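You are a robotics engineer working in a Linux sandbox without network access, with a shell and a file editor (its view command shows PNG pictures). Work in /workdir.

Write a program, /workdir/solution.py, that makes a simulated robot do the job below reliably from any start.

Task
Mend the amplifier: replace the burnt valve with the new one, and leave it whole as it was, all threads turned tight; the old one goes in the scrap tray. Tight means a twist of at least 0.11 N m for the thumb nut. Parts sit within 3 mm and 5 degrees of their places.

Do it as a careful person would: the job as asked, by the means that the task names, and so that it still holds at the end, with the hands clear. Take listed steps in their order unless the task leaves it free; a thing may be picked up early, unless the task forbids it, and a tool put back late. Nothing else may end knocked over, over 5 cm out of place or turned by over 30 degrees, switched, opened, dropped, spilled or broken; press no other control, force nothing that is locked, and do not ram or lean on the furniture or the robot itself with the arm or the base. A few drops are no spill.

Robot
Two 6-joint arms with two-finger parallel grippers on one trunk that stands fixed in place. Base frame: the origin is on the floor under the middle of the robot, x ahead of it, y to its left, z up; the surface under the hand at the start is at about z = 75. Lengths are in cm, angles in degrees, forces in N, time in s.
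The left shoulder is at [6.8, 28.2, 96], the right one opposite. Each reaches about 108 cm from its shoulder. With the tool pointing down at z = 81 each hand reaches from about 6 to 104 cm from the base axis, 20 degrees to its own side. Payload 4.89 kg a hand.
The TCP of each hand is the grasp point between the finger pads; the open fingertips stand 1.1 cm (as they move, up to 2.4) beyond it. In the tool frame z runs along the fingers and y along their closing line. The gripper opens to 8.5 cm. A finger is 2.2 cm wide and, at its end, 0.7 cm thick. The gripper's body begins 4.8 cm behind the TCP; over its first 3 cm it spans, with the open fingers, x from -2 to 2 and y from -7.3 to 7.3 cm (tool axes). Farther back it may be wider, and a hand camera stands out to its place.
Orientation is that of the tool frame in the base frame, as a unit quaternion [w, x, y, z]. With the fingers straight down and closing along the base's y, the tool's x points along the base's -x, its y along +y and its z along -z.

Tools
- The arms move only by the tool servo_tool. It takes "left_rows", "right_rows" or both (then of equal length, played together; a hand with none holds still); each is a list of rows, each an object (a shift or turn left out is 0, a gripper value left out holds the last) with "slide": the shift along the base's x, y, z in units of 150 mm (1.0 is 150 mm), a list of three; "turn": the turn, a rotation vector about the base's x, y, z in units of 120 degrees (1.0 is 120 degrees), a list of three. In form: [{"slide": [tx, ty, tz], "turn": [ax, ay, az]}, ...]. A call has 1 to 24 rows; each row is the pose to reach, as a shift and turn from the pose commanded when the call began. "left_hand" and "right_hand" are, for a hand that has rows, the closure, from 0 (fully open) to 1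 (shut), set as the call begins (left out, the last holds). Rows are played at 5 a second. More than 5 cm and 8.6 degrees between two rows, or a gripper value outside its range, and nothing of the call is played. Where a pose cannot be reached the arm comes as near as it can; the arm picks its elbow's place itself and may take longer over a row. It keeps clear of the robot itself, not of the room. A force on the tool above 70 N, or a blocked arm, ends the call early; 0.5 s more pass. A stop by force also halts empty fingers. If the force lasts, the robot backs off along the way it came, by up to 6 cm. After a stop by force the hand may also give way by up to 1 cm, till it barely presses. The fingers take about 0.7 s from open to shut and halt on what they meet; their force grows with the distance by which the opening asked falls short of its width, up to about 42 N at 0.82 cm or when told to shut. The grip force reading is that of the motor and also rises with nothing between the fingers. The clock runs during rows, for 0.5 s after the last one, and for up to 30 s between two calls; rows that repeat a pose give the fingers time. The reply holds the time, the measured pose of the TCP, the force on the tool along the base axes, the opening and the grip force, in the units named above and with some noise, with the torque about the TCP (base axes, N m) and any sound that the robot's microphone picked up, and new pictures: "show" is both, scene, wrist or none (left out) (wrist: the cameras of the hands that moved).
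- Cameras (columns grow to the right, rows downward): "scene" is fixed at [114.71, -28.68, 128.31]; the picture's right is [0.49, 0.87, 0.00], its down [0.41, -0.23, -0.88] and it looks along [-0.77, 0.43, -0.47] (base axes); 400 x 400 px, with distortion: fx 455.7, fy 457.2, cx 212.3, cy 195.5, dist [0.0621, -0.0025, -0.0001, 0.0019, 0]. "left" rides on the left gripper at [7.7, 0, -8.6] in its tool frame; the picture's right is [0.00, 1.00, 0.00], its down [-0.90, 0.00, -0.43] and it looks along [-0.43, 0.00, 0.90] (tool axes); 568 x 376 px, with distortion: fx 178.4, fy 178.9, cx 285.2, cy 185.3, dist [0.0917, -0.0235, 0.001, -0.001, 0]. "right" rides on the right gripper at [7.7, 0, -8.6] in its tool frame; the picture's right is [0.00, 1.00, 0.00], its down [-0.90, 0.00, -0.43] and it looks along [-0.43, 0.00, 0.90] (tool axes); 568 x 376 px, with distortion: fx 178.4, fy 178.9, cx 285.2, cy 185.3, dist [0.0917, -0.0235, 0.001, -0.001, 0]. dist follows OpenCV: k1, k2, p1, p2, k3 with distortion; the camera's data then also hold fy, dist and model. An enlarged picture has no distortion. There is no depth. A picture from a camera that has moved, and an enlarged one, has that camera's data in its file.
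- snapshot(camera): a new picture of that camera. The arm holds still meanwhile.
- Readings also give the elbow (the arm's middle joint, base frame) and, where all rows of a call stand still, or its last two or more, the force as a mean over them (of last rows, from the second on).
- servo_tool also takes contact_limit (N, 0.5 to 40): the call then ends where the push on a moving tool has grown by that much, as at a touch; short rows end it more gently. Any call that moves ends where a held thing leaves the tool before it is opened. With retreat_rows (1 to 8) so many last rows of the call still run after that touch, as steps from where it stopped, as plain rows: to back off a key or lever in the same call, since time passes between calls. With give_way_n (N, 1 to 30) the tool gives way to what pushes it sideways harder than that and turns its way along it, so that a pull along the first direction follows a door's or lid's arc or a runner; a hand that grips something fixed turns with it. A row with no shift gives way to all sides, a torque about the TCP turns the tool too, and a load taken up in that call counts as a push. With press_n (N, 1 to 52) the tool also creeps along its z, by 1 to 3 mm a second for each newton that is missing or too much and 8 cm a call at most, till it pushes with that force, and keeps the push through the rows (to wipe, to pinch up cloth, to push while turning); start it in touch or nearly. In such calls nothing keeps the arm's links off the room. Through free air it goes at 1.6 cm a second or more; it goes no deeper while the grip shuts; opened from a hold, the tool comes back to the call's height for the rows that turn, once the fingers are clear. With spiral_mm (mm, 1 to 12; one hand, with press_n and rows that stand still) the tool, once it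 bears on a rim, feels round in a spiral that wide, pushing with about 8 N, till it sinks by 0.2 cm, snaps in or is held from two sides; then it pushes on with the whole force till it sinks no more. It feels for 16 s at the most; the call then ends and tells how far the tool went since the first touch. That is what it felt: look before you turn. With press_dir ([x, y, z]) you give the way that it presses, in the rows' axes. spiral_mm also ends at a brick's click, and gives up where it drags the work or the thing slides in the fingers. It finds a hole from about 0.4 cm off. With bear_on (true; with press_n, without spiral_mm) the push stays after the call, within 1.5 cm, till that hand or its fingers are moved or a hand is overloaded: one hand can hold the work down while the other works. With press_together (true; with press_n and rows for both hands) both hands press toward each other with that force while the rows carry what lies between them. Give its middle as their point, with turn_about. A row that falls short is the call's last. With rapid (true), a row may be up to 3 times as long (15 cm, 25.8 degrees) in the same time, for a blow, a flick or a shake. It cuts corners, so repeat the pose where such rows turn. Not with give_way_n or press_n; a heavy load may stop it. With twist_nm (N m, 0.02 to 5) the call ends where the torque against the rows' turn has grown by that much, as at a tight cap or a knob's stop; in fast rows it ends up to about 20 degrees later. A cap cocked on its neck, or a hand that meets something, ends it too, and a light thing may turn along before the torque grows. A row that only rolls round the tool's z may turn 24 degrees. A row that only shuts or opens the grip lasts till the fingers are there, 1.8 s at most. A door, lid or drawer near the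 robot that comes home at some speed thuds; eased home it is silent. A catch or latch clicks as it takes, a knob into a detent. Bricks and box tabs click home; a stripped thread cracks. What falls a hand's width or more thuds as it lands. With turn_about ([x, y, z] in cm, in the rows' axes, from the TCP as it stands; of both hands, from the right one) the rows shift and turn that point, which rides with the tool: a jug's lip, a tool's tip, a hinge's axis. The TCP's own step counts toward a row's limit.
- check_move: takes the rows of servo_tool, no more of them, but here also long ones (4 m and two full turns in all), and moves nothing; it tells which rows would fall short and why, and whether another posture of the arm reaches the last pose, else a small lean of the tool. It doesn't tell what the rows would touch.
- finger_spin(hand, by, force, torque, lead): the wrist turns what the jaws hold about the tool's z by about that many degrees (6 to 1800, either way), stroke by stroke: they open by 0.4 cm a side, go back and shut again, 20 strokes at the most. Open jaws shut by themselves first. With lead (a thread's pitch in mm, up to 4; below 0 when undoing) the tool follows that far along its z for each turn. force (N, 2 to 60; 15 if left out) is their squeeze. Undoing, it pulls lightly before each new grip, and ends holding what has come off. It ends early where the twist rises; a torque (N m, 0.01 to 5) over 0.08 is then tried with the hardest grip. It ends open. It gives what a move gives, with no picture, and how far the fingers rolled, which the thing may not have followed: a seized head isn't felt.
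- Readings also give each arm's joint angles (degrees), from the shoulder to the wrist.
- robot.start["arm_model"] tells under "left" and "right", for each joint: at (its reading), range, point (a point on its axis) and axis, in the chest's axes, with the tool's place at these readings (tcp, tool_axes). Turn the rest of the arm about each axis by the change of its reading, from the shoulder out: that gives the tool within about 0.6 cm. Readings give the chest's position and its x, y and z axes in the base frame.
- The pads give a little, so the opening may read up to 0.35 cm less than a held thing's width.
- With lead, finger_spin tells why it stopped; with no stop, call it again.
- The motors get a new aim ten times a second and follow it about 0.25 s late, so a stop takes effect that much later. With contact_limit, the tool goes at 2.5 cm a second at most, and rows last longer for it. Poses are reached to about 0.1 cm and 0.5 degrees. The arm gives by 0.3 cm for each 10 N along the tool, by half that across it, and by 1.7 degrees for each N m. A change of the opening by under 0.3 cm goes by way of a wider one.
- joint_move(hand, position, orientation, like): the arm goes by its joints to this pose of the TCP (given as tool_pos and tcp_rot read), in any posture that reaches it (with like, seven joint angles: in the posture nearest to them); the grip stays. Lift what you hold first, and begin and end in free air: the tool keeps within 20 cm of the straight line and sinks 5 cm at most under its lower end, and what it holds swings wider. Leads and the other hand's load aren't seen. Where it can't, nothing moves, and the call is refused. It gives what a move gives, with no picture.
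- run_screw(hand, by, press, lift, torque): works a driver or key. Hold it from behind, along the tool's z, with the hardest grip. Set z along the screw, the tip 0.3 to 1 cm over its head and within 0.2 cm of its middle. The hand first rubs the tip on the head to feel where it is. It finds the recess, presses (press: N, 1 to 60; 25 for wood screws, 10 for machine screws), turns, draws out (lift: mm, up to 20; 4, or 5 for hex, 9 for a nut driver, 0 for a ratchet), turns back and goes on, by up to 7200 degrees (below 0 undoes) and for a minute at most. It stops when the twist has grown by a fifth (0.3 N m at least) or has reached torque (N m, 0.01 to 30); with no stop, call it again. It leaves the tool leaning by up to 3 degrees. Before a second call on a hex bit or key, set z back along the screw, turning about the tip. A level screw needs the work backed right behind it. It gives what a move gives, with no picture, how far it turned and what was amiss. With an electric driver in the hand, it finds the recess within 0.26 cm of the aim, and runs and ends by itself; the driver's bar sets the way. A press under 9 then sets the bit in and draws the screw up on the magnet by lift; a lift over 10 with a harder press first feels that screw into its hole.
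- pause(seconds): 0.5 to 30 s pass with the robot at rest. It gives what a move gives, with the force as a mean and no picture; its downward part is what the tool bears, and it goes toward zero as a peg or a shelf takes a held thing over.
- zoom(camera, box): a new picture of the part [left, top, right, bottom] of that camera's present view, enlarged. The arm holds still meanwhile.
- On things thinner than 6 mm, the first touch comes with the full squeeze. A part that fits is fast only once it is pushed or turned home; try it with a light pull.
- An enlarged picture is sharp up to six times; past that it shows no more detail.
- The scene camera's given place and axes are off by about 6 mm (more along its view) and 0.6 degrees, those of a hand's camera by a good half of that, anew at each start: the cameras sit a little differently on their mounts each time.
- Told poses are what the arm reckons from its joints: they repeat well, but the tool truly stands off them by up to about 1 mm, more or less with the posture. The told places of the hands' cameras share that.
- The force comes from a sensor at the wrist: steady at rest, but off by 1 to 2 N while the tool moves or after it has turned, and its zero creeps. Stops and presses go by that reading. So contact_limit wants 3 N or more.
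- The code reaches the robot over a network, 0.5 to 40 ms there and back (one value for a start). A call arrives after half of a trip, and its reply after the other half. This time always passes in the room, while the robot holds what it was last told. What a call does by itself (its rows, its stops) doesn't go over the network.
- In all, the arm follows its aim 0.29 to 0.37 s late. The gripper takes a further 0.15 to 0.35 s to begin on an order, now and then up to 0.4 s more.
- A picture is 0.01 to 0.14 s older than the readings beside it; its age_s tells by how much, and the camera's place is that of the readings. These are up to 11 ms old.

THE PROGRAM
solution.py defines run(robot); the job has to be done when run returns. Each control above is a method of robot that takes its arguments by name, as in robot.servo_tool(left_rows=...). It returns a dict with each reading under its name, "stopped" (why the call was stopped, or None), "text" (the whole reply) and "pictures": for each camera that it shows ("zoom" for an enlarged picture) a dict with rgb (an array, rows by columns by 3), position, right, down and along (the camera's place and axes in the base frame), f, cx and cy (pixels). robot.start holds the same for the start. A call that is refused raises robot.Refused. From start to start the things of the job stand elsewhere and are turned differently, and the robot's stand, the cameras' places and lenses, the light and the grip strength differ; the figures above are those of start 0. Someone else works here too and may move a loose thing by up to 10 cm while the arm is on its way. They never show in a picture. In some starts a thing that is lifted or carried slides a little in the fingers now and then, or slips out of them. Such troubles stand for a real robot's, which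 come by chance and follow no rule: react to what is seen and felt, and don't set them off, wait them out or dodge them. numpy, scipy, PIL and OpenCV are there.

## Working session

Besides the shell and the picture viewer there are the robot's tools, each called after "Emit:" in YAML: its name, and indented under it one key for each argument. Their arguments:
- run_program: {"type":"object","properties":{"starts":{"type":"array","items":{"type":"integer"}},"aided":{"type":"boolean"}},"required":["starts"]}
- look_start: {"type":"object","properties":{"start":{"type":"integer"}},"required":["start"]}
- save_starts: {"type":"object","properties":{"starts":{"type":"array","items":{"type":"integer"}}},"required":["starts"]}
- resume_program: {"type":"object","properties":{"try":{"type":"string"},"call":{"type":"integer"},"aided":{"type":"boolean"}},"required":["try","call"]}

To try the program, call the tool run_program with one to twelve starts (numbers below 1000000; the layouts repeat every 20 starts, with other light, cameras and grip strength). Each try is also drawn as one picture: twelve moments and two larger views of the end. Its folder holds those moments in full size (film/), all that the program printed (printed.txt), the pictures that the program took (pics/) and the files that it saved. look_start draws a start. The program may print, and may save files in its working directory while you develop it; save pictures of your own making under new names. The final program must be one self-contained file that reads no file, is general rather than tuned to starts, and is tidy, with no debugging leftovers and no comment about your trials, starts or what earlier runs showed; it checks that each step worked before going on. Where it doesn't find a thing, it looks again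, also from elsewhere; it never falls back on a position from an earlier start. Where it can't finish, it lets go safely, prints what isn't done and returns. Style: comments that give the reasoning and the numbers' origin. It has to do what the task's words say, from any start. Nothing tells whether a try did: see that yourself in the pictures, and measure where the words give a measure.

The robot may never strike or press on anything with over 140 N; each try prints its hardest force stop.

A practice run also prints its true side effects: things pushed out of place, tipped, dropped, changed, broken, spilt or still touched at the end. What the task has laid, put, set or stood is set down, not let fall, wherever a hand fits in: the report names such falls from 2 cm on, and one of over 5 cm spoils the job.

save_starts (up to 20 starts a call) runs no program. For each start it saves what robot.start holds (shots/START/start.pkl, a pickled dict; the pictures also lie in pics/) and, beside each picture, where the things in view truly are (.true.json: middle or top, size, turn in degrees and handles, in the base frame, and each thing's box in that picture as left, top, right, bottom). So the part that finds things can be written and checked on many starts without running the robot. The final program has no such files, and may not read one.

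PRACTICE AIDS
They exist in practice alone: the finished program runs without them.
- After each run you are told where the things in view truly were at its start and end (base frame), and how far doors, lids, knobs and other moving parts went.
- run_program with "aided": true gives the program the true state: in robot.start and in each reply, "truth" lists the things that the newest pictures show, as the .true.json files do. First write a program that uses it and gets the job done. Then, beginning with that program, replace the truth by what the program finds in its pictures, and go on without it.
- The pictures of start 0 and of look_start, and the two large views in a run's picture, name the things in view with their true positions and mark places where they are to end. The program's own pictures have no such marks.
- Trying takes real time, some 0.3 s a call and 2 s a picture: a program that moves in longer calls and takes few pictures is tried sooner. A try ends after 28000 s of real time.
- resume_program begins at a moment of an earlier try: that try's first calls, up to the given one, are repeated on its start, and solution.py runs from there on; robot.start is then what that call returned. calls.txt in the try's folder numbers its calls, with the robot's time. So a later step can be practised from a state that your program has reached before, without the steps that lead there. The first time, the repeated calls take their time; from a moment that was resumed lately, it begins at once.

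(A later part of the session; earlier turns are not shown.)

```bash
cd /workdir; ls; ls src dev; wc -l src/*.py; cat mk.sh
```

```text
dev
mk.sh
pics
runs
shots
solution.py
src
start0
view
dev:
agr.py
base.py
cases.pkl
cases.py
cases2.pkl
dbg.py
drops.py
ed.py
ev.sh
ex1.py
ex2.py
ex3.py
lay.py
lg.py
log.py
mkcases.py
mkcases2.py
models.py
mont.py
mounts.pkl
replay.py
rv.py
seats.py
show.py
src_017
src_020
src_022
t1.py
t10.py
t11.py
t12.py
t13.py
t14.py
t15.py
t16.py
t17.py
t18.py
t19.py
t2.py
t20.py
t21.py
t22.py
t23.py
t24.py
t25.py
t26.py
t27.py
t28.py
t29.py
t3.py
t30.py
t4.py
t5.py
t6.py
t7.py
t8.py
t9.py
trace.py
vis.py
x1.py
x2.py
x3.py
x4.py
x5.py
x6.py

src:
a_geom.py
b_shapes.py
c_things.py
d_vision.py
e_arm.py
f_stock.py
g_job.py
   86 src/a_geom.py
   71 src/b_shapes.py
  103 src/c_things.py
  250 src/d_vision.py
  182 src/e_arm.py
  275 src/f_stock.py
  404 src/g_job.py
 1371 total
#!/bin/sh
# mk.sh: with tracing (and an experiment file, if given); mk.sh final: the program alone
cd /workdir
if [ "$1" = final ]; then cat src/*.py > solution.py; else cat src/*.py dev/trace.py $1 > solution.py; fi
python -c "import solution" && wc -l solution.py
```

```bash
cd /workdir; cat src/a_geom.py src/b_shapes.py src/c_things.py
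```

```text
import contextlib
import itertools
import math

import cv2
import numpy as np
from scipy.ndimage import maximum_filter
from scipy.optimize import least_squares
from scipy.spatial import cKDTree
from scipy.spatial.transform import Rotation

X, Y, Z = np.eye(3)


def unit(v):
    return v / np.maximum(np.linalg.norm(v, axis=-1, keepdims=True), 1e-9)


def wrap(degrees):
    return (degrees + 180) % 360 - 180


def turn(degrees):
    """Rotation matrix of a rotation vector in degrees."""
    return Rotation.from_rotvec(np.array(degrees, float), degrees=True).as_matrix()


def angle(a, b):
    return math.degrees(math.acos(np.clip(unit(a) @ unit(b), -1, 1)))


def heading(v):
    return math.degrees(math.atan2(v[1], v[0]))


def level(v, z=0.0):
    return np.array([v[0], v[1], z])


def ring(radius, count):
    return [turn(360 * k / count * Z) @ (radius * X) for k in range(count)]


def span(a, b):
    """Horizontal distance."""
    return math.hypot(a[0] - b[0], a[1] - b[1])


class Pose:
    def __init__(self, t=(0, 0, 0), R=np.eye(3)):
        self.t, self.R = np.array(t, float), R

    def __call__(self, points):
        return np.asarray(points, float) @ self.R.T + self.t

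    def __matmul__(self, other):
        return Pose(self(other.t), self.R @ other.R)

    def __add__(self, shift):
        return Pose(self.t + shift, self.R)

    def __sub__(self, shift):
        return Pose(self.t - shift, self.R)

    def at_height(self, z):
        return Pose(level(self.t, z), self.R)

    def inverse(self):
        return Pose(-self.R.T @ self.t, self.R.T)

    def nudged(self, q):
        """Shifted by q[:3] and turned about its own origin by q[3:], in the outer axes."""
        return Pose(self.t + q[:3], turn(q[3:]) @ self.R)

    def way_to(self, other):
        return np.r_[other.t - self.t, Rotation.from_matrix(other.R @ self.R.T).as_rotvec(degrees=True)]

    @property
    def yaw(self):
        return heading(self.R[:, 0])

    @property
    def tilt(self):
        return angle(self.R[:, 2], Z)


# ---------------------------------------------------------------- shapes

class Shape:
    """Points on the edges of a faceted body: place, direction, the normals of the two faces
    that meet there, and whether the edge shows even when both faces do (a crease)."""

    def __init__(self, *pieces):
        rows = np.vstack(pieces)
        self.place, self.run, self.face_a, self.face_b = np.split(rows[:, :12], 4, axis=1)
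        self.crease = rows[:, 12] > 0

    def contour(self, eye):
        """The points that show as edges from eye, and the normals of their planes of sight."""
        sight = eye - self.place
        a, b = (sight * self.face_a).sum(1) > 0, (sight * self.face_b).sum(1) > 0
        shows = (a != b) | (self.crease & a & b)
        normal = unit(np.cross(self.run[shows], sight[shows]))
        return self.place[shows], normal


def edge(start, end, face_a, face_b, gap, crease=False):
    start, end = np.array(start, float), np.array(end, float)
    n = max(1, round(np.linalg.norm(end - start) / gap))
    places = start + np.outer((np.arange(n) + 0.5) / n, end - start)
    return np.c_[places, np.tile(np.r_[unit(end - start), face_a, face_b, crease], (n, 1))]


def rim(half_x, half_y, z, face, gap, at=(0, 0), hollow=False):
    """The four edges round a level rectangular face, or round a hole in it."""
    centre, rows = np.r_[at, z], []
    for out, along in ((half_x * X, half_y * Y), (half_y * Y, half_x * X)):
        for side in (out, -out):
            wall = unit(-side if hollow else side)
            rows.append(edge(centre + side - along, centre + side + along, face, wall, gap, crease=hollow))
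    return np.vstack(rows)


def lathe(profile, creases=(), gap=0.2, facets=40):
    """A turned body. The profile lists (radius, height) with the material on its left."""
    profile = np.array(profile, float)
    slope = unit(np.diff(profile, axis=0))
    normal = np.c_[slope[:, 1], -slope[:, 0]]
    half = math.pi / facets

    def place(rz, a):
        return np.array([rz[0] * math.cos(a), rz[0] * math.sin(a), rz[1]])

    rows = []
    for k, a in enumerate(np.arange(facets) * 2 * half):
        for i in range(1, len(profile) - 1):
            if k % max(1, round(gap / (2 * half * profile[i, 0]))) == 0:
                rows.append(np.r_[place(profile[i], a), place((1, 0), a + math.pi / 2),
                                  place(normal[i - 1], a), place(normal[i], a), i in creases])
        for i in np.flatnonzero(abs(normal[:, 0]) > 0.3):
            rows.append(edge(place(profile[i], a), place(profile[i + 1], a),
                             place(normal[i], a - half), place(normal[i], a + half), gap))
    return np.vstack(rows)


def shifted(rows, by):
    return rows + np.r_[by, np.zeros(10)]


def block(low, high, gap):
    (x0, y0, z0), (x1, y1, z1) = low, high
    at, half = ((x0 + x1) / 2, (y0 + y1) / 2), ((x1 - x0) / 2, (y1 - y0) / 2)
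    uprights = [edge((x, y, z0), (x, y, z1), a * X, b * Y, gap)
                for x, a in ((x0, -1), (x1, 1)) for y, b in ((y0, -1), (y1, 1))]
    return np.vstack([rim(*half, z0, -Z, gap, at), rim(*half, z1, Z, gap, at), *uprights])


# ---------------------------------------------------------------- the things of the job
# Sizes were measured by fitting these shapes to enlarged pictures. Each thing's origin is the
# middle of its foot. The amplifier's lies on the bench under the socket, x to the back.

STUD_AT = 8.5 * Y
HOLE = lathe([(0.6, 1.5), (0.32, 1.5), (0.32, 1.2)], creases=[1], gap=0.12)
PLATE = np.vstack([rim(2.2, 10, 1.5, Z, 0.35), shifted(HOLE, STUD_AT), shifted(HOLE, -STUD_AT),
                   *(edge((x, -10, 0), (x, 10, 0), np.sign(x) * X, -Z, 0.35) for x in (-2.2, 2.2)),
                   *(rim(1.4, 0.2, 1.5, Z, 0.6, (0, 1.2 * k), hollow=True) for k in range(-5, 6))])
KNOB = lathe([(0, 0), (1.07, 0), (1.07, 1.48), (0, 1.48)], creases=[2], gap=0.17)
GUARD = Shape(PLATE)
NUT = Shape(KNOB)
GUARD_AND_NUTS = Shape(PLATE, shifted(KNOB, 1.5 * Z + STUD_AT), shifted(KNOB, 1.5 * Z - STUD_AT))
NUT_HOLE = Shape(lathe([(0.33, 0.2), (0.33, 0), (0.6, 0)], creases=[1], gap=0.05))
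CAN = Shape(lathe([(0, 0), (1.44, 0), (1.44, 6.8), (1.3, 7.02), (0.51, 7.02), (0.51, 6.8)],
                  creases=[3, 4], gap=0.25))
CAN_HOLE = Shape(lathe([(0.8, 7.02), (0.51, 7.02), (0.51, 6.8)], creases=[1], gap=0.05))
GLASS = lathe([(0, 0.6), (0.85, 0.6), (1.04, 0.78), (1.04, 4.47), (0.92, 4.9), (0.62, 5.2), (0.2, 5.33),
               (0, 5.33)], creases=[3])
BURNT = Shape(GLASS)
# Clear glass also shows a mica disc and the pins. These face downward, since from above the head hides them.
VALVE = Shape(GLASS, lathe([(0, 1.75), (0.93, 1.75), (0.93, 1.8)]),
              *(edge(0.55 * out, 0.55 * out + 1.7 * Z, out - Z, out - Z, 0.2, crease=True) for out in ring(1, 12)))
STUD_END = [(0.25, 13.68), (0.16, 13.89), (0, 13.89)]
STUD = Shape(lathe([(0.25, 13.1), *STUD_END], gap=0.05))
POST = Shape(lathe([(0.5, 9), (0.5, 12.7), (0.25, 12.7), *STUD_END], creases=[1], gap=0.1))
TRAY = Shape(rim(5.5, 4.25, 2.8, Z, 0.4), rim(5.2, 3.95, 2.8, Z, 0.4, hollow=True), rim(5.4, 4.15, 0, -Z, 0.4))
# Chassis and transformers, then power valves, posts and socket, as (lowest corner, highest corner).
CHASSIS = [((-3.23, -9.97, 0.2), (9.26, 9.97, 4.15)), ((4.96, 1.37, 4.15), (8.71, 7.64, 8.3)),
           ((4.96, -7.64, 4.15), (8.71, -1.37, 8.3))]
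UPRIGHTS = [((-r, y - r, 4.15), (r, y + r, top)) for y, r, top in
            ((4.4, 1.2, 11.8), (-4.4, 1.2, 11.8), (8.5, 0.5, 13.9), (-8.5, 0.5, 13.9), (0, 1.2, 4.8))]
TRAY_BOXES = [((-5.5, -4.25, 0), (5.5, 4.25, 0.4)),
              *(((x, -4.25, 0), (x + 0.3, 4.25, 2.8)) for x in (-5.5, 5.2)),
              *(((-5.5, y, 0), (5.5, y + 0.3, 2.8)) for y in (-4.25, 3.95))]
AMPLIFIER = Shape(*(block(low, high, 0.4) for low, high in CHASSIS))

BENCH = 75.0   # as the task tells it; the guard's height then gives it exactly
# Tints as lowest hue, highest hue and least saturation. Guard, nuts and tray show hues of about
# 95, 37 and 7 degrees; the mat, at 25, is told from the last two by its saturation of under 0.5.
GREEN, YELLOW, RED = (65, 160, 0.2), (28, 65, 0.5), (-20, 17, 0.55)


class Thing:
    """size: half width, half length and height. sure: two thirds of the agreement that it shows.
    hold: the height of the point that is gripped, and how far that point lies beyond the TCP.
    home: where it belongs, in the amplifier's frame. mark: a hole that tells one end from the other."""

    def __init__(self, name, shape, size, sure, tint=None, hold=None, home=None, mark=None, boxes=None):
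        self.name, self.shape, self.sure, self.tint, self.hold, self.mark = name, shape, sure, tint, hold, mark
        self.radius, self.half_length, self.height = size
        self.boxes = np.array(boxes or [((-size[0], -size[1], 0), size)], float)
        ticks = [[np.linspace(low, high, math.ceil(high - low) + 1) for low, high in box.T] for box in self.boxes]
        self.points = np.array([point for box in ticks for point in itertools.product(*box)])
        self.extent = math.hypot(max(size[:2]), self.height / 2)
        self.swing = math.degrees(0.15 / self.extent)    # a turn that moves its ends by 0.15 cm
        self.round = self.radius == self.half_length
        self.home = home and Pose(home)
        self.pose = None
        self.fitted = False      # it sits at its home
        self.lost = False        # pose only tells where it was last

    def proof(self, pose):
        """The least agreement that proves it there. Seen from the side, glass agrees a third less."""
        return self.sure * (0.7 if pose.tilt > 45 else 1)

    def middle(self, pose=None):
        return (pose or self.pose)(self.height / 2 * Z)

    def upended(self, pose):
        return pose @ Pose(self.height * Z, turn(180 * Y))

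    def gap(self, points):
        """Distance of the points from it."""
        inner = self.pose.inverse()(points)[:, None]
        outside = np.maximum(0, np.maximum(self.boxes[:, 0] - inner, inner - self.boxes[:, 1]))
        return np.linalg.norm(outside, axis=2).min(1)

    def top(self, points):
        """Height of its upper face over the points, 0 beside it."""
        inner = self.pose.inverse()(points)[:, None, :2]
        over = ((inner >= self.boxes[:, 0, :2]) & (inner <= self.boxes[:, 1, :2])).all(2)
        return (over * (self.boxes[:, 1, 2] + self.pose.t[2])).max(1)

    def depth(self, R):
        """How far its lowest point lies under its middle when it is turned by R."""
        if self.round:
            return self.height / 2 * abs(R[2, 2]) + self.radius * math.hypot(R[2, 0], R[2, 1])
        return abs(R[2]) @ (self.radius, self.half_length, self.height / 2)

    def stances(self, tilts):
        """The ways in which it may rest with these tilts, near enough for a search."""
        if not self.round:
            # It looks the same from either end, and keeps the end that it had.
            yaws = np.arange(-90, 90, min(10, 50 / self.half_length))
            return [turn(((self.pose.yaw if self.pose else 0) + yaw) * Z) for yaw in yaws]
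        return [turn(yaw * Z) @ turn(tilt * Y) for tilt in tilts for yaw in range(0, 360 if tilt else 1, 12)]

    def resting(self, R):
        """Its pose when, turned by R, it rests on a level surface with its middle over the origin."""
        return Pose(self.depth(R) * Z - self.height / 2 * R[:, 2], R)
```

```bash
cd /workdir; cat src/d_vision.py src/e_arm.py
```

```text
# ---------------------------------------------------------------- seeing

def camera_pose(picture):
    axes = np.column_stack([picture['right'], picture['down'], picture['along']])
    return Pose(picture['position'], Rotation.from_matrix(axes).as_matrix())


class View:
    """A picture without distortion, and the camera's pose."""

    def __init__(self, picture, mount=None):
        self.rgb = np.ascontiguousarray(picture['rgb'])
        self.f, self.centre = picture['f'], np.array([picture['cx'], picture['cy']])
        self.told = camera_pose(picture)
        self.camera = self.told @ (mount or Pose())
        self.open = np.ones(self.rgb.shape[:2], np.uint8)
        # In logarithms an edge is as strong in the shade as in the light; the
        # added 25 grey levels keep the grain of dark places from counting.
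        self.tone = np.log(self.rgb.astype(np.float32) + 25)
        self.smooth = cv2.GaussianBlur(self.rgb.astype(np.float32) / 100, (0, 0), 0.9)
        self.fields = {}

    def project(self, points, camera=None):
        camera = camera or self.camera
        p = (points - camera.t) @ camera.R
        return self.f * p[..., :2] / np.maximum(p[..., 2:], 0.5) + self.centre

    def scale(self, point):
        """Pixels to the centimetre there."""
        return self.f / max((point - self.camera.t) @ self.camera.R[:, 2], 0.5)

    def hide(self, points):
        cv2.fillConvexPoly(self.open, cv2.convexHull(np.round(self.project(points)).astype(np.int32)), 0)

    def sample(self, image, uv, how=cv2.INTER_LINEAR):
        uv = np.asarray(uv, np.float32)
        return cv2.remap(image, uv[..., 0], uv[..., 1], how)

    def pick(self, image, points):
        """The image's values at the pixels of these points, 0 outside."""
        column, row = np.round(self.project(points)).astype(int).T
        inside = (column >= 0) & (column < image.shape[1]) & (row >= 0) & (row < image.shape[0])
        return (image[row * inside, column * inside].T * inside).T

    def shows(self, uv):
        """Which of these pixels lie in the picture and are not hidden by the hand."""
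        return self.sample(self.open, np.reshape(uv, (-1, 1, 2)), cv2.INTER_NEAREST)[:, 0] > 0

    def contour(self, shape, pose):
        """The shape's edge points (in its own frame), their pixels and their normals in the picture."""
        points, normals = shape.contour(pose.inverse()(self.camera.t))
        return points, self.project(pose(points)), unit((normals @ pose.R.T @ self.camera.R)[:, :2])

    def field(self, blur):
        """Cosine and sine of twice the direction of the edge at each pixel, faded where it is faint.
        Spreading the directions, and not the picture, keeps thin lines such as a valve's pins."""
        blur = round(max(blur, 1.0))
        if blur not in self.fields:
            if blur == 1:
                soft = cv2.GaussianBlur(self.tone, (0, 0), 1)
                gx, gy = (cv2.Sobel(soft, -1, *order) / 8 for order in ((1, 0), (0, 1)))
                xx, yy, xy = (gx * gx).sum(2), (gy * gy).sum(2), (gx * gy).sum(2)
                field = np.dstack([xx - yy, 2 * xy]) / (xx + yy + FAINT ** 2)[..., None]
            else:
                field = cv2.GaussianBlur(self.field(1), (0, 0), 0.8 * blur)
                field /= np.hypot(np.linalg.norm(field, axis=2, keepdims=True), 0.25)
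            self.fields[blur] = field * self.open[..., None]
        return self.fields[blur]

    def agreement(self, shape, pose, shifts=np.zeros((1, 3)), slack=0.0):
        """For each shift of the pose, how well the picture's edges follow the shape's: about
        0 for chance and 1 at best. Edges may be off by slack (cm)."""
        points, _, normals = self.contour(shape, pose)
        twice = np.c_[normals[:, 0] ** 2 - normals[:, 1] ** 2, 2 * normals[:, 0] * normals[:, 1]]
        uv = self.project(pose(points) + shifts[:, None])
        found = self.sample(self.field(slack * self.scale(pose.t)), uv)
        shown = self.sample(self.open, uv, cv2.INTER_NEAREST).sum(1)
        # A body of which little shows must not win with that little.
        return (found * twice).sum((1, 2)) / np.maximum(shown, 0.6 * len(points))

    def matches(self, shape, pose, reach):
        """For each edge point, the edge of the picture that lies within reach (pixels) across it."""
        points, uv, normals = self.contour(shape, pose)
        steps = np.arange(-reach - 1, reach + 1.01, 0.5)
        line = self.sample(self.smooth, uv[:, None] + steps[:, None] * normals[:, None])
        slope = np.linalg.norm(line[:, 2:] - line[:, :-2], axis=2)
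        before, here, after = slope[:, :-2], slope[:, 1:-1], slope[:, 2:]
        steps = steps[2:-2]
        peaks = (here >= before) & (here > after) & (here > FAINT / 2)
        best = (peaks * np.sqrt(here) * (1 - 0.6 * (steps / reach) ** 2)).argmax(1)
        at = np.arange(len(points)), best
        bend = np.minimum(before[at] - 2 * here[at] + after[at], -1e-6)
        offset = steps[best] + np.clip(0.25 * (before[at] - after[at]) / bend, -0.25, 0.25)
        margin = (reach + 1) * normals
        good = peaks[at] & self.shows(uv + margin) & self.shows(uv - margin)
        weight = here[at] / np.hypot(here[at], FAINT)
        return points[good], (uv + offset[:, None] * normals)[good], (normals * weight[:, None])[good]

    def tinted(self, tint, points):
        """The share of the picture within half a centimetre of each point that has this tint."""
        hue, saturation, _ = cv2.split(cv2.cvtColor(self.smooth, cv2.COLOR_RGB2HSV))
        alike = (wrap(hue) > tint[0]) & (wrap(hue) < tint[1]) & (saturation > tint[2])
        soft = cv2.GaussianBlur(np.float32(alike * self.open), (0, 0), min(0.5 * self.scale(points.mean(0)), 9))
        return self.pick(soft, points)

    def bare(self, tone):
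        """Where the picture shows the bench, whose tone is given: its colour, no brighter, no edge."""
        off = cv2.GaussianBlur(self.tone, (0, 0), 1.5) - tone
        light = off.mean(2)
        colour = np.linalg.norm(off - light[..., None], axis=2)
        edges = np.linalg.norm(self.field(1), axis=2)
        alike = (colour < 0.13) & (light < 0.45) & (light > -0.8) & (edges < 0.85) & (self.open > 0)
        return cv2.erode(np.uint8(alike), np.ones((5, 5), np.uint8), borderValue=0)


FAINT = 0.04   # slope of the tone per pixel: twice that of the grain
PIXEL = 0.7    # how far a matched edge may miss before it counts for less
HELD = 1e-3    # as a spread: this coordinate is not free


def solve(misses, start, spread):
    """Least squares in which wrong matches fade out; spread is the doubt about each unknown."""
    def scaled(q):
        m = misses(q * spread) / PIXEL
        return np.r_[np.sign(m) * np.sqrt(np.log1p(m * m)), q]
    return least_squares(scaled, start / spread, method='lm', x_scale=1.0, max_nfev=200).x * spread


def agreement_of(views, shape, pose, slack=0.0):
    return float(np.mean([view.agreement(shape, pose, slack=slack) for view in views]))


def fit(views, shape, guess, spread, frame=Pose(), reaches=(5, 3, 2)):
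    """The pose near guess that lays the shape's edges on those of the pictures, and the agreement.
    Guess, result and spread (3 shifts, 3 turns) are in the given frame."""
    spread, q = np.array(spread, float), np.zeros(6)
    for reach in reaches:
        pairs = [(view, *view.matches(shape, frame @ guess.nudged(q), reach)) for view in views]

        def misses(q):
            pose = frame @ guess.nudged(q)
            return np.concatenate([((view.project(pose(p)) - uv) * n).sum(1) for view, p, uv, n in pairs])
        q = solve(misses, q, spread)
    pose = guess.nudged(q)
    return pose, agreement_of(views, shape, frame @ pose)


def lattice(radius, step, axes=(X, Y)):
    ticks = np.arange(-round(radius / step), round(radius / step) + 1) * step
    shifts = np.array(list(itertools.product(ticks, repeat=len(axes)))) @ np.array(axes)
    return shifts[np.linalg.norm(shifts, axis=1) <= radius + 1e-6]


def search(views, shape, poses, shifts, step):
    """The best of the given poses, each tried at each of the shifts, which lie step apart."""
    scores = np.array([np.mean([view.agreement(shape, pose, shifts, 0.6 * step) for view in views], axis=0)
                       for pose in poses])
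    which, where = np.unravel_index(scores.argmax(), scores.shape)
    return poses[which] + shifts[where]


def turned(thing, pose, axes, most):
    """The pose turned about the thing's middle by up to so many degrees, in small steps."""
    middle = thing.middle(pose)
    return [Pose(middle, turn(way)) @ (pose - middle) for way in lattice(most, thing.swing, axes)]


def fit_mount(views, guard, guess):
    """The camera's error on its mount and the level guard's pose that best explain all the views."""
    pairs, shape = [], guard.shape
    for view in views:
        # The slots repeat every 1.2 cm; the nuts keep the search from locking on to the wrong ones.
        pose = search([view], GUARD_AND_NUTS, turned(guard, guess, [Z], 4), lattice(3.6, 0.15), 0.15)
        pose, _ = fit([view], shape, pose, (0.3, 0.3, 0.4, 0.5, 0.5, 1), reaches=(7, 5, 3, 2))
        pairs.append((view, *view.matches(shape, pose, 2)))

    def misses(q):
        mount, pose = Pose().nudged(q[:6]), guess.nudged(q[6:])
        return np.concatenate([((view.project(pose(p), view.told @ mount) - uv) * n).sum(1)
                               for view, p, uv, n in pairs])

    # The task gives the mount's error as about 0.35 cm and 0.35 degrees.
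    spread = np.array([0.4, 0.4, 0.4, 0.4, 0.4, 0.4, 1, 1, 1, HELD, HELD, 3])
    q = least_squares(lambda q: np.r_[misses(q), q / spread], np.zeros(12)).x
    for _ in range(3):
        q = solve(misses, q, spread)
        mount, pose = Pose().nudged(q[:6]), guess.nudged(q[6:])
        for view in views:
            view.camera = view.told @ mount
        pairs = [(view, *view.matches(shape, pose, 2)) for view in views]
    return mount, pose


def scan(views, thing, places, tilts, step, keep=3):
    """The likeliest poses of the thing, resting on one of the places with one of the tilts."""
    stances = thing.stances(tilts)
    if thing.tint and len(places):
        middles = places + thing.height / 2 * Z
        places = places[np.max([view.tinted(thing.tint, middles) for view in views], axis=0) > 0.3]
    # The outline changes with the line of sight, so it is worked out anew for each tile of 6 cm.
    tiles = np.round(places[:, 0] / 6) * 1000 + np.round(places[:, 1] / 6)
    found = []
    for tile in np.unique(tiles):
        spots = places[tiles == tile]
        centre = spots.mean(0)
        near = [view for view in views if view.pick(view.open, spots).any()]
        best = (0, None)
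        for stance in stances if near else ():
            pose = thing.resting(stance) + centre
            scores = [view.agreement(thing.shape, pose, spots - centre, 0.6 * step) for view in near]
            scores = np.sort(scores, axis=0)[-3:].sum(0) / 3
            if scores.max() > best[0]:
                best = scores.max(), pose + (spots[scores.argmax()] - centre)
        found.append(best)
    return [pose for score, pose in sorted(found, key=lambda pair: -pair[0])[:keep] if score > thing.sure / 3]


def right_way(views, thing, pose):
    """The pose, or the one upended: the thing's mark has to show where it is due, and only there."""
    def evidence(way):
        due = [view for view in views if len(view.contour(thing.mark, way)[0])]
        return sum(view.agreement(thing.mark, way, lattice(0.09, 0.03)).max() - 0.45 for view in due)
    return max((pose, thing.upended(pose)), key=evidence) if thing.mark else pose


def changed(views, earlier, points):
    """Which points lie near one that looks other than before in most of the pictures that show it."""
    votes = np.zeros(len(points))
    for now, then in zip(views, earlier):
        shown = now.pick(now.open, points) * then.pick(then.open, points) > 0
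        new, old = (cv2.GaussianBlur(view.tone, (0, 0), 1) for view in (now, then))
        # The exposure adapts, and the hand comes back to its station only within two pixels.
        tone = now.pick(new, points)
        tone -= np.median((tone - then.pick(old, points))[shown], axis=0)
        low, high = (then.pick(bound(old, np.ones((5, 5))), points) for bound in (cv2.erode, cv2.dilate))
        votes += shown * np.where(np.maximum(low - tone, tone - high).max(1) > 3 * FAINT, 1, -1)
    return cKDTree(points[votes > 0]).query(points)[0] < 1.2


def carve(views, places):
    """The points up to 7 cm over the places that no picture shows to be empty. A point is empty
    if the bare bench is seen through it. What lies beyond the bench's edge counts as taken."""
    points = np.concatenate([places + height * Z for height in (0.3, 1.5, 3, 5, 7)])
    taken = np.ones(len(points), bool)
    tones = np.concatenate([view.pick(view.tone, places)[view.pick(view.open, places) > 0] for view in views])
    for view in views:
        taken &= view.pick(view.bare(np.median(tones, axis=0)), points) == 0
    return points[np.cumprod(taken.reshape(5, -1), axis=0).ravel() > 0]


# ---------------------------------------------------------------- an arm

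class Setback(Exception):
    """Something went wrong that another try may put right."""


def hand_at(place, yaw=0.0, lean=0.0):
    """A hand that points down. At yaw 0 its camera is on the robot's side; lean lifts the camera."""
    return Pose(place, turn(yaw * Z) @ turn(lean * Y) @ np.diag([-1.0, 1.0, -1.0]))


def fingertip(opening):
    """How far the fingertips stand beyond the TCP: from 1.1 when open to 2.4 when nearly shut."""
    return 2.4 - 1.3 * ((opening - 1) / 7.5) ** 2


def hand_parts(opening):
    """Pads, knuckles, links, body and camera, each as the corners of its far and its near face."""
    tip, pad = fingertip(opening), opening / 2

    def face(half_x, y0, y1, z, x=0.0):
        return [(x - half_x, y0, z), (x + half_x, y0, z), (x + half_x, y1, z), (x - half_x, y1, z)]

    finger = np.array([[face(1.1, pad, pad + 0.75, tip), face(1.1, pad, pad + 0.75, tip - 3.8)],
                       [face(0.9, pad + 0.5, pad + 1.2, tip - 2.2), face(1.6, pad, pad + 2.4, tip - 4.2)],
                       [face(1.9, pad, pad + 2.4, tip - 4.3), face(1.9, 1.0, 4.6 + opening / 3, -7.2)]])
    body = [face(3.2, -3.5, 3.5, -7.6), face(4.2, -4.2, 4.2, -18)]
    camera = [face(3.3, -3, 3, -7.2, 7.0), face(3.3, -3, 3, -12, 7.0)]
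    return np.concatenate([finger, finger * (1, -1, 1), [body, camera]])


def hand_skin(opening):
    """Points on the edges and faces of those parts."""
    corners = hand_parts(opening)
    lines = np.linspace(corners[:, 0], corners[:, 1], 6)
    return np.concatenate([lines, (lines + np.roll(lines, 1, axis=2)) / 2]).reshape(-1, 3)


class Arm:
    def __init__(self, robot, side):
        self.robot, self.side = robot, side
        self.sign = 1 if side == 'left' else -1
        self.shoulder = np.add(robot.start['chest position'], robot.start['arm_model'][side]['point'][0])
        self.lens = robot.start['pictures'][side]
        self.heard = ''
        self.read(robot.start)
        self.aim = self.pose     # the pose that was last commanded
        self.camera = self.pose.inverse() @ camera_pose(self.lens)
        self.mount = None        # the true camera in the frame of the told one, once measured
        self.load = None         # the thing in the fingers
        self.held = None         # its pose in the tool frame

    def read(self, reply):
        w, x, y, z = reply[f'{self.side}_tcp_rot']
        self.pose = Pose(reply[f'{self.side}_tool_pos'], Rotation.from_quat([x, y, z, w]).as_matrix())
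        self.opening = reply[f'{self.side}_width']
        self.stopped = reply['stopped'] or ''
        self.heard += reply['text'].partition('heard:')[2]

    def posture(self, pose):
        """The reach that the arm has to spare at this pose, and the angle of its last joint.
        By the arm's model the wrist lies 24.2 behind the TCP and 13.3 beside the arm's plane,
        on a link of 10 from the forearm's end, which reaches 81.7 from the shoulder."""
        along = pose.R[:, 2]
        wrist = pose.t - 24.2 * along - self.shoulder
        plane = heading(wrist) + self.sign * math.degrees(math.asin(13.3 / math.hypot(*wrist[:2])))
        normal = turn(plane * Z) @ Y
        link = unit(np.cross(along, normal))
        spare = 81.7 - np.linalg.norm(wrist + self.sign * 13.3 * normal - 10 * link)
        return spare, math.degrees(math.atan2(-pose.R[:, 1] @ link, -pose.R[:, 0] @ link))

    def reaches(self, pose):
        spare, wrist = self.posture(pose)
        return spare > 0.2 and abs(wrist) < 168     # the last joint ends at 175

    def within_reach(self, pose):
        """The pose drawn in toward the shoulder as far as need be, for a look from nearby."""
        while self.posture(pose)[0] < 0.5:
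            pose = pose + 0.5 * unit(level(self.shoulder - pose.t))
        return pose

    def play(self, rows, opening=None, **options):
        """Rows are shifts and turns from the aim."""
        options[f'{self.side}_rows'] = [{'slide': (row[:3] / 15).tolist(), 'turn': (row[3:] / 120).tolist()}
                                        for row in rows]
        if opening is not None:
            options[f'{self.side}_hand'] = 1 - opening / 8.5
        self.read(self.robot.servo_tool(**options))
        strays = self.stopped or 'turn_about' in options or 'press_n' in options
        self.aim = self.pose if strays else self.aim.nudged(rows[-1])
        # The pads give by 0.35 at most, so a smaller opening means that the fingers are empty.
        if self.load and self.opening < 2 * self.load.radius - 0.5:
            thing = self.let_go()
            thing.lost = True
            raise Setback(f'the {thing.name} slipped out of the fingers')
        if self.stopped and 'asked' not in self.stopped and 'press_n' not in options:
            raise Setback(f'a move was stopped: {self.stopped}')

    def let_go(self):
        thing, self.load = self.load, None
        thing.pose = self.pose @ self.held
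        return thing

    def jaws(self, opening):
        self.play([np.zeros(6)], opening)

    def move(self, goal, opening=None, within=0.2):
        """Through free air. The joints stick and may leave the hand 0.1 off; where that matters,
        what is missing is added. Easing makes the middle rows 1.5 times as long as the mean."""
        for _ in range(4):
            way = self.aim.way_to(goal)
            count = math.ceil(max(np.linalg.norm(way[:3]) / 2.5, np.linalg.norm(way[3:]) / 5.5, 1))
            calls = math.ceil(count / 22)
            for _ in range(calls):
                self.play(np.outer(eased(math.ceil(count / calls)), way / calls), opening)
            if np.linalg.norm(self.pose.t - goal.t) < within:
                return
            self.aim = self.pose

    def roll(self, degrees, sink=0.0, pace=15.5, **options):
        """About the tool's own axis, counterclockwise seen from above; such rows may turn 24 degrees."""
        way = np.r_[-sink * Z, -degrees * self.aim.R[:, 2]]
        self.play(np.outer(eased(max(1, math.ceil(abs(degrees) / pace))), way), **options)

    def roll_for(self, goal):
        """The roll that a move to the goal begins with. Reckoned by the last joint's own angles,
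        it never takes that joint through its end stop."""
        roll = self.posture(goal)[1] - self.posture(self.pose)[1]
        return roll if abs(roll) > 40 else 0

    def swing_to(self, goal, opening=None):
        roll = self.roll_for(goal)
        if roll:
            self.roll(roll)
        self.move(goal, opening)

    def press(self, force):
        """Pushes along the tool; should it bear on a rim, it feels round for the hole."""
        self.play(np.zeros((2, 6)), press_n=force, spiral_mm=4)

    def spin(self, **orders):
        self.read(self.robot.finger_spin(hand=self.side, **orders))
        self.aim = self.pose

    def feel(self, goal, force=4, pace=0.5):
        """Toward the goal until the push has grown by force. Tells whether it did."""
        start, way = self.aim, self.aim.way_to(goal)
        length = max(np.linalg.norm(way[:3]), 0.01)
        count = math.ceil(max(length / pace, np.linalg.norm(way[3:]) / 2))
        for left in range(count, 0, -24):
            self.play(np.outer(np.arange(1, min(left, 24) + 1) / count, way), contact_limit=force)
            if self.stopped:
                self.aim = start.nudged(way * np.clip((self.pose.t - start.t) @ way[:3] / length ** 2, 0, 1))
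                return True
        return False

    def look(self, point, radius, past_load=True):
        """An enlarged picture of what lies within radius of the point, with the hand masked out."""
        lens, (rows, columns) = self.lens, self.lens['rgb'].shape[:2]
        seen = (self.pose @ self.camera).inverse()(point)
        depth = max(seen[2], 1.0)
        slope = seen[:2] / depth
        pixel = lens['f'] * slope * (1 + lens['dist'][0] * min(slope @ slope, 1)) + (lens['cx'], lens['cy'])
        size = np.array([columns, rows])
        half = size / 2 * np.clip(2 * lens['f'] * radius / depth / rows, 1 / 6, 1)
        pixel = np.clip(pixel, half, size - half)
        reply = self.robot.zoom(camera=self.side, box=np.r_[pixel - half, pixel + half].astype(int).tolist())
        view = View(reply['pictures']['zoom'], self.mount)
        self.pose = view.told @ self.camera.inverse()
        for part in hand_parts(self.opening)[:-2]:
            view.hide(self.pose(part.reshape(-1, 3)))
        if self.load and past_load:
            view.hide((self.pose @ self.held)(self.load.points))
        return view


def eased(count):
    """Shares of a way that begin and end slowly; the last is repeated twice so that the arm has settled."""
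    share = np.minimum(np.arange(1, count + 3) / count, 1)
    return share * share * (3 - 2 * share)
```

```bash
cd /workdir; cat src/f_stock.py
```

```text
# ---------------------------------------------------------------- getting about and finding things

class Failure(Exception):
    """The job cannot be finished."""


def cells(points):
    """Indices into a map with cells of half a centimetre; negative ones wrap round."""
    return np.round(2 * points[..., 0]).astype(int), np.round(2 * points[..., 1]).astype(int)


class Workplace:
    """What stands on the bench and where, and the arm that does the job."""

    def __init__(self, robot):
        self.arms = [Arm(robot, 'left'), Arm(robot, 'right')]
        self.arm = None
        self.bench = BENCH
        self.centre = None         # of the work area
        self.first_views = None    # of the work area, before anything was moved
        self.clutter = None        # points that are taken by things foreign to the job
        self.amplifier = Thing('amplifier', AMPLIFIER, (6.3, 10, 8.3), 0.4, boxes=CHASSIS + UPRIGHTS)
        self.tray = Thing('scrap tray', TRAY, (5.5, 4.25, 2.8), 0.45, RED, boxes=TRAY_BOXES)
        self.guard = Thing('guard', GUARD, (2.2, 10, 1.5), 0.45, GREEN, (0.75, 1.65), (0, 0, 11.5))
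        self.nuts = [Thing(f'{side} nut', NUT, (1.07, 1.07, 1.48), 0.5, YELLOW, (0.74, 1.86), (0, y, 13), NUT_HOLE)
                     for side, y in (('left', 8.5), ('right', -8.5))]
        self.can = Thing('can', CAN, (1.44, 1.44, 7.02), 0.5, None, (5.4, 1.6), (0, 0, 4.2), CAN_HOLE)
        self.burnt = Thing('burnt valve', BURNT, (1.04, 1.04, 5.33), 0.5, None, (3.5, 1.85), (0, 0, 4.3))
        self.valve = Thing('new valve', VALVE, (1.04, 1.04, 5.33), 0.5, None, (3.5, 1.85), (0, 0, 4.3))
        self.parts = [*self.nuts, self.guard, self.can, self.burnt, self.valve]
        for part in self.parts:
            part.fitted = part is not self.valve

    def standing(self, but=None):
        """The things whose places are known, the amplifier at least roughly."""
        loose = [thing for thing in (self.tray, *self.parts) if thing.pose and not thing.lost]
        return [thing for thing in (self.amplifier, *loose) if thing is not but and thing is not self.arm.load]

    def place_amplifier(self, pose):
        self.amplifier.pose = pose
        for part in self.parts:
            if part.fitted:
                part.pose = pose @ part.home

    # ---- getting about

    def clear_height(self):
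        """The TCP's height at which fingers and load pass 1.5 over the thumb nuts."""
        arm = self.arm
        hang = np.linalg.norm(arm.held.t) if arm.load else 0
        return self.bench + 16 + max(2.5, hang)

    def rise(self):
        arm, height = self.arm, self.clear_height()
        if arm.aim.t[2] < height - 0.3:
            arm.move(arm.within_reach(arm.aim.at_height(height)))

    def travel(self, goal, opening=None):
        """Over everything to the place above the goal, or to the goal if that is higher."""
        self.rise()
        self.arm.swing_to(self.arm.within_reach(goal.at_height(max(goal.t[2], self.clear_height()))), opening)

    def retire(self, arm):
        """Up and back to the arm's own side, out of the other's way."""
        self.arm = arm
        self.travel(hand_at(level(arm.shoulder, self.bench + 35) + (34, -6 * arm.sign, 0)))

    def relief(self):
        """A map of heights over the bench, widened by a cell. Clutter is known only in layers of 2 cm."""
        points = np.concatenate([self.clutter.data + 2 * Z, *(thing.pose(thing.points) for thing in self.standing())])
        heights = np.zeros((400, 400))
        np.maximum.at(heights, cells(points), points[:, 2] - self.bench)
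        return maximum_filter(heights, 3, mode='wrap')

    def carry(self, goal):
        """Takes the load to a place above the goal. Should it slip, it is to fall little and on nothing;
        so it goes out by one gate and in by another, each of the three legs 1.5 over what it passes."""
        arm, start, relief = self.arm, self.arm.aim, self.relief()
        beside = maximum_filter(relief, 9, mode='wrap')
        body = np.concatenate([arm.held(arm.load.points), hand_skin(arm.opening)])
        # On the middle leg the hand first rolls on the spot and then moves.
        shares = np.r_[np.zeros(12), np.linspace(0, 1, 30)]
        turns = [Pose(R=start.R @ turn(-roll * Z)) for roll in np.linspace(0, arm.roll_for(goal), 12)]
        turns += [turns[-1].nudged(share * turns[-1].way_to(Pose(R=goal.R))) for share in shares[12:]]
        turning = np.array([pose(body) for pose in turns])

        def leg(a, b, bodies):
            points = bodies + (level(a) + np.outer(shares, level(b - a)))[:, None]
            height = (relief[cells(points)] - points[..., 2]).max() + 1.5
            under = beside[cells(points[:, :len(arm.load.points)])].max(1).mean()
            return height, span(a, b) * (height + 2 * under)

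        def gates(end, bodies):
            shifts = [shift for radius in (6, 9, 12) for shift in ring(radius, 8)
                      if arm.reaches(end.at_height(self.clear_height()) + shift)]
            return [(end + shift, *leg(end.t, end.t + shift, bodies)) for shift in (np.zeros(3), *shifts)]

        ways = []
        for (a, out, harm_a), (b, into, harm_b) in itertools.product(gates(start, turning[0]), gates(goal, turning[-1])):
            across, harm = leg(a.t, b.t, turning)
            heights = np.array([start.t[2] - self.bench, out, across, into, goal.t[2] - self.bench])
            ways.append((harm_a + harm + harm_b + abs(np.diff(heights ** 2)).sum() / 2, (a, b, goal), heights[1:4]))
        _, ends, heights = min(ways, key=lambda way: way[0])
        for end, height in zip(ends, self.bench + heights):
            for pose in (arm.aim.at_height(height), end.at_height(height)):
                if abs(arm.aim.way_to(pose)).max() > 0.3:
                    arm.swing_to(pose)

    # ---- looking

    def look_round(self, point, radius, height=0):
        """Pictures from three sides: the camera stands 7.7 off the hand's axis, so a roll takes it round."""
        arm, views = self.arm, []
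        way = -1 if arm.posture(arm.pose)[1] > 0 else 1
        over = arm.within_reach(hand_at(level(point, max(self.bench + height, self.clear_height()))))
        for yaw in (-115, 0, 115)[::way]:
            self.travel(hand_at(over.t, yaw - arm.posture(over)[1]))
            views.append(arm.look(point, radius))
        return views[::way]

    def calibrate(self, guess):
        """Measures how the camera sits on its mount, and with it the guard's pose, from pictures of the
        guard. Rolls tell the mount's shifts from its turns, leans its depth, and a step aside its roll."""
        arm, views, middle = self.arm, [], self.guard.middle(guess)
        for yaw, lean, step in ((-90, 0, 0), (0, 20, 0), (0, -20, 0), (0, 0, 12), (90, 0, 0)):
            hand = hand_at(middle, guess.yaw + yaw, lean)
            self.travel(Pose(hand((-3, step * arm.sign, -12)), hand.R))
            views.append(arm.look(middle, 11))
        mount, pose = fit_mount(views, self.guard, guess)
        for part in (self.guard, *self.nuts):
            if agreement_of(views, part.shape, pose @ self.guard.home.inverse() @ part.home) < 0.8 * part.sure:
                return None
        arm.mount = mount
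        return pose

    def find_amplifier(self):
        """By its green guard, which is the easiest to tell. The first look goes to the middle of
        what both arms reach, the next ones to the places round it."""
        for place in ((68, 8), (68, 38), (68, -22), (45, 20), (45, -10)):
            centre = level(place, self.bench + 11.5)
            views = self.look_round(centre, 22, 33)
            for guess in scan(views, self.guard, centre + lattice(26, 0.5), [0], 0.5):
                guard = self.calibrate(guess)
                if guard:
                    pose = guard @ self.guard.home.inverse()
                    self.bench = pose.t[2]
                    # The guard is alike at both ends; the chassis tells which way the amplifier faces.
                    self.place_amplifier(max((pose, pose @ Pose(R=turn(180 * Z))),
                                             key=lambda way: agreement_of(views, AMPLIFIER, way, 0.3)))
                    return True
        return False

    def take_stock(self):
        """Finds everything before anything is taken apart. The first arm that reaches both nuts does the job."""
        for arm, other in (self.arms, self.arms[::-1]):
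            self.retire(other)
            self.retire(arm)
            if self.find_amplifier() and all(arm.reaches(hand_at(nut.pose.t + 6 * Z)) for nut in self.nuts):
                break
        else:
            raise Failure('no amplifier was found within reach')
        # The work area has more room on that arm's side.
        self.centre = self.amplifier.pose.t + (1, 8 * arm.sign, 0)
        self.first_views = self.survey()
        for thing in (self.tray, self.valve):
            self.find(thing)
        points = carve(self.first_views, self.work_area(0.5))
        self.clutter = cKDTree(points[np.min([thing.gap(points) for thing in self.standing()], axis=0) > 1.5])

    def work_area(self, step, ahead=0):
        places = lattice(46, step)
        return self.centre + ahead * X + places[abs(places[:, 0]) < 18]

    def survey(self, ahead=0):
        """Pictures of the work area from three stations."""
        stations = [self.centre + (ahead, y * self.arm.sign, 0) for y in (-24, 0, 24)]
        return [view for station in stations for view in self.look_round(station, 18, 25)]

    def supports(self, thing, places):
        """The places raised to what a part could rest on there, and its home, to which it may have fallen back."""
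        if not thing.home:
            return places
        others = self.standing(but=thing)
        places[:, 2] = np.maximum(self.bench, np.max([other.top(places) for other in others], axis=0))
        for other in others:
            if other.round:
                places = places[other.gap(places) > 0.1]
        home = self.amplifier.pose(thing.home.t)
        return np.concatenate([places, *(home + lattice(0.6, 0.2) + z * Z for z in (0, 0.4, 0.8, 1.2))])

    def leads(self, thing):
        """Guesses at the thing's pose: near the place where it was last, then wherever the work area has
        changed, then from other stations."""
        step = 0.3 if thing.round else 0.5
        if thing.pose:
            places = self.supports(thing, level(thing.middle(), self.bench) + lattice(thing.extent + 3, step))
            views = self.look_round(np.median(places, axis=0) + Z, 2 * thing.extent + 3)
            places = places[self.clutter.query(places)[0] > 0.5]
            yield from scan(views, thing, places, [0, 90], step)
            if thing.round:
                yield from scan(views, thing, places, range(15, 90, 15), step)
            views, places = self.survey(), self.supports(thing, self.work_area(step))
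            yield from scan(views, thing, places[changed(views, self.first_views, places + Z)], [0, 90], step, keep=6)
        else:
            yield from scan(self.first_views, thing, self.work_area(step), [0], step)
        for ahead in (14, -14):
            yield from scan(self.survey(ahead), thing, self.supports(thing, self.work_area(step, ahead)), [0, 90], step)

    def find(self, thing):
        thing.lost = True
        if not any(self.inspect(thing, guess) for guess in self.leads(thing)):
            raise Failure(f'the {thing.name} was not found')

    def inspect(self, thing, guess, doubt=1.0):
        """Measures the thing's pose from three sides, if it is near the guess."""
        views = self.look_round(thing.middle(guess), thing.extent + 2)
        if thing is self.amplifier and self.guard.fitted:
            for view in views:
                view.hide((guess @ self.guard.home)(self.guard.points))
        pose, spread = guess, (0.2, 0.2, 0.2, 3, 3, 3)
        for _ in range(2):
            poses = turned(thing, pose, pose.R.T[[0, 1 if thing.round else 2]], 3 * thing.swing)
            poses += [thing.upended(way) for way in poses if 45 < way.tilt < 135]
            pose = search(views, thing.shape, poses, lattice(0.5, 0.1, (X, Y, Z)), 0.1)
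            if not thing.round:
                # Long straight edges and the guard's slots also agree well when slid along themselves.
                pose = search(views, thing.shape, [pose], lattice(5, 0.1), 0.1)
        pose, _ = max((fit(views, thing.shape, start, spread) for start in (guess, pose)), key=lambda found: found[1])
        # A tilt too small to be told is taken for none.
        if pose.tilt < max(1.3 * thing.swing, 3):
            pose, spread = Pose(pose.t, turn(pose.yaw * Z)), (0.2, 0.2, 0.2, HELD, HELD, HELD if thing.round else 1)
        pose, agreement = fit(views, thing.shape, right_way(views, thing, pose), spread)
        # The two nuts look alike, and so do the two valves.
        twins = [other for other in self.standing(but=thing) if other.radius == thing.radius]
        if agreement < doubt * thing.proof(pose) or any(twin.gap(thing.middle(pose)[None]) == 0 for twin in twins):
            return False
        thing.pose, thing.lost = pose, False
        if thing is self.amplifier:
            self.place_amplifier(Pose(level(pose.t, self.bench), turn(pose.yaw * Z)))
        return True

    def look_again(self, thing):
        if not self.inspect(thing, thing.pose):
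            self.find(thing)

    def glance(self, thing):
        """One picture from where the hand is, to see that the thing is still there, and just where.
        The hand looks along a fallen part, and so can tell only how far it lies to the side."""
        views, was = [self.arm.look(thing.middle(), thing.extent + 1.5)], thing.pose
        fallen = 10 < was.tilt < 170
        axes = [unit(np.cross(Z, was.R[:, 2]))] if fallen else (X, Y)
        pose = search(views, thing.shape, [was], lattice(1.4, 0.07, axes), 0.07)
        free = HELD if fallen else 0.2
        pose, agreement = fit(views, thing.shape, pose, (free, free, HELD, HELD, HELD, HELD if thing.round else 2))
        if agreement < 0.8 * thing.proof(pose) or thing.fitted and span(pose.t, was.t) > 0.5:
            thing.lost, self.amplifier.lost = True, thing.fitted
            raise Setback(f'the {thing.name} is not where it was')
        thing.pose = right_way(views, thing, pose)
        if thing.pose is not pose:
            raise Setback(f'the {thing.name} lies the other way round')

    def sight(self, shape, feature, hand, aside):
        """How far a feature of the amplifier stands off its known place. Told poses are off by up to 0.1
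        with the posture; a look with the hand turned as it will work cancels that. The hand steps aside
        so that neither it nor a load hides the feature."""
        point = self.amplifier.pose(feature)
        guess = Pose(level(point, self.bench), self.amplifier.pose.R)
        self.travel(Pose(guess.t - hand.R @ aside, hand.R))
        views = [self.arm.look(point, 3)]
        pose = search(views, shape, [guess], lattice(0.45, 0.03), 0.03)
        pose, agreement = fit(views, shape, pose, (0.1, 0.1, HELD, HELD, HELD, HELD), reaches=(3, 2))
        if agreement < 0.35:
            self.amplifier.lost = True
            raise Setback('the amplifier is not where it was')
        return pose.t - guess.t
```

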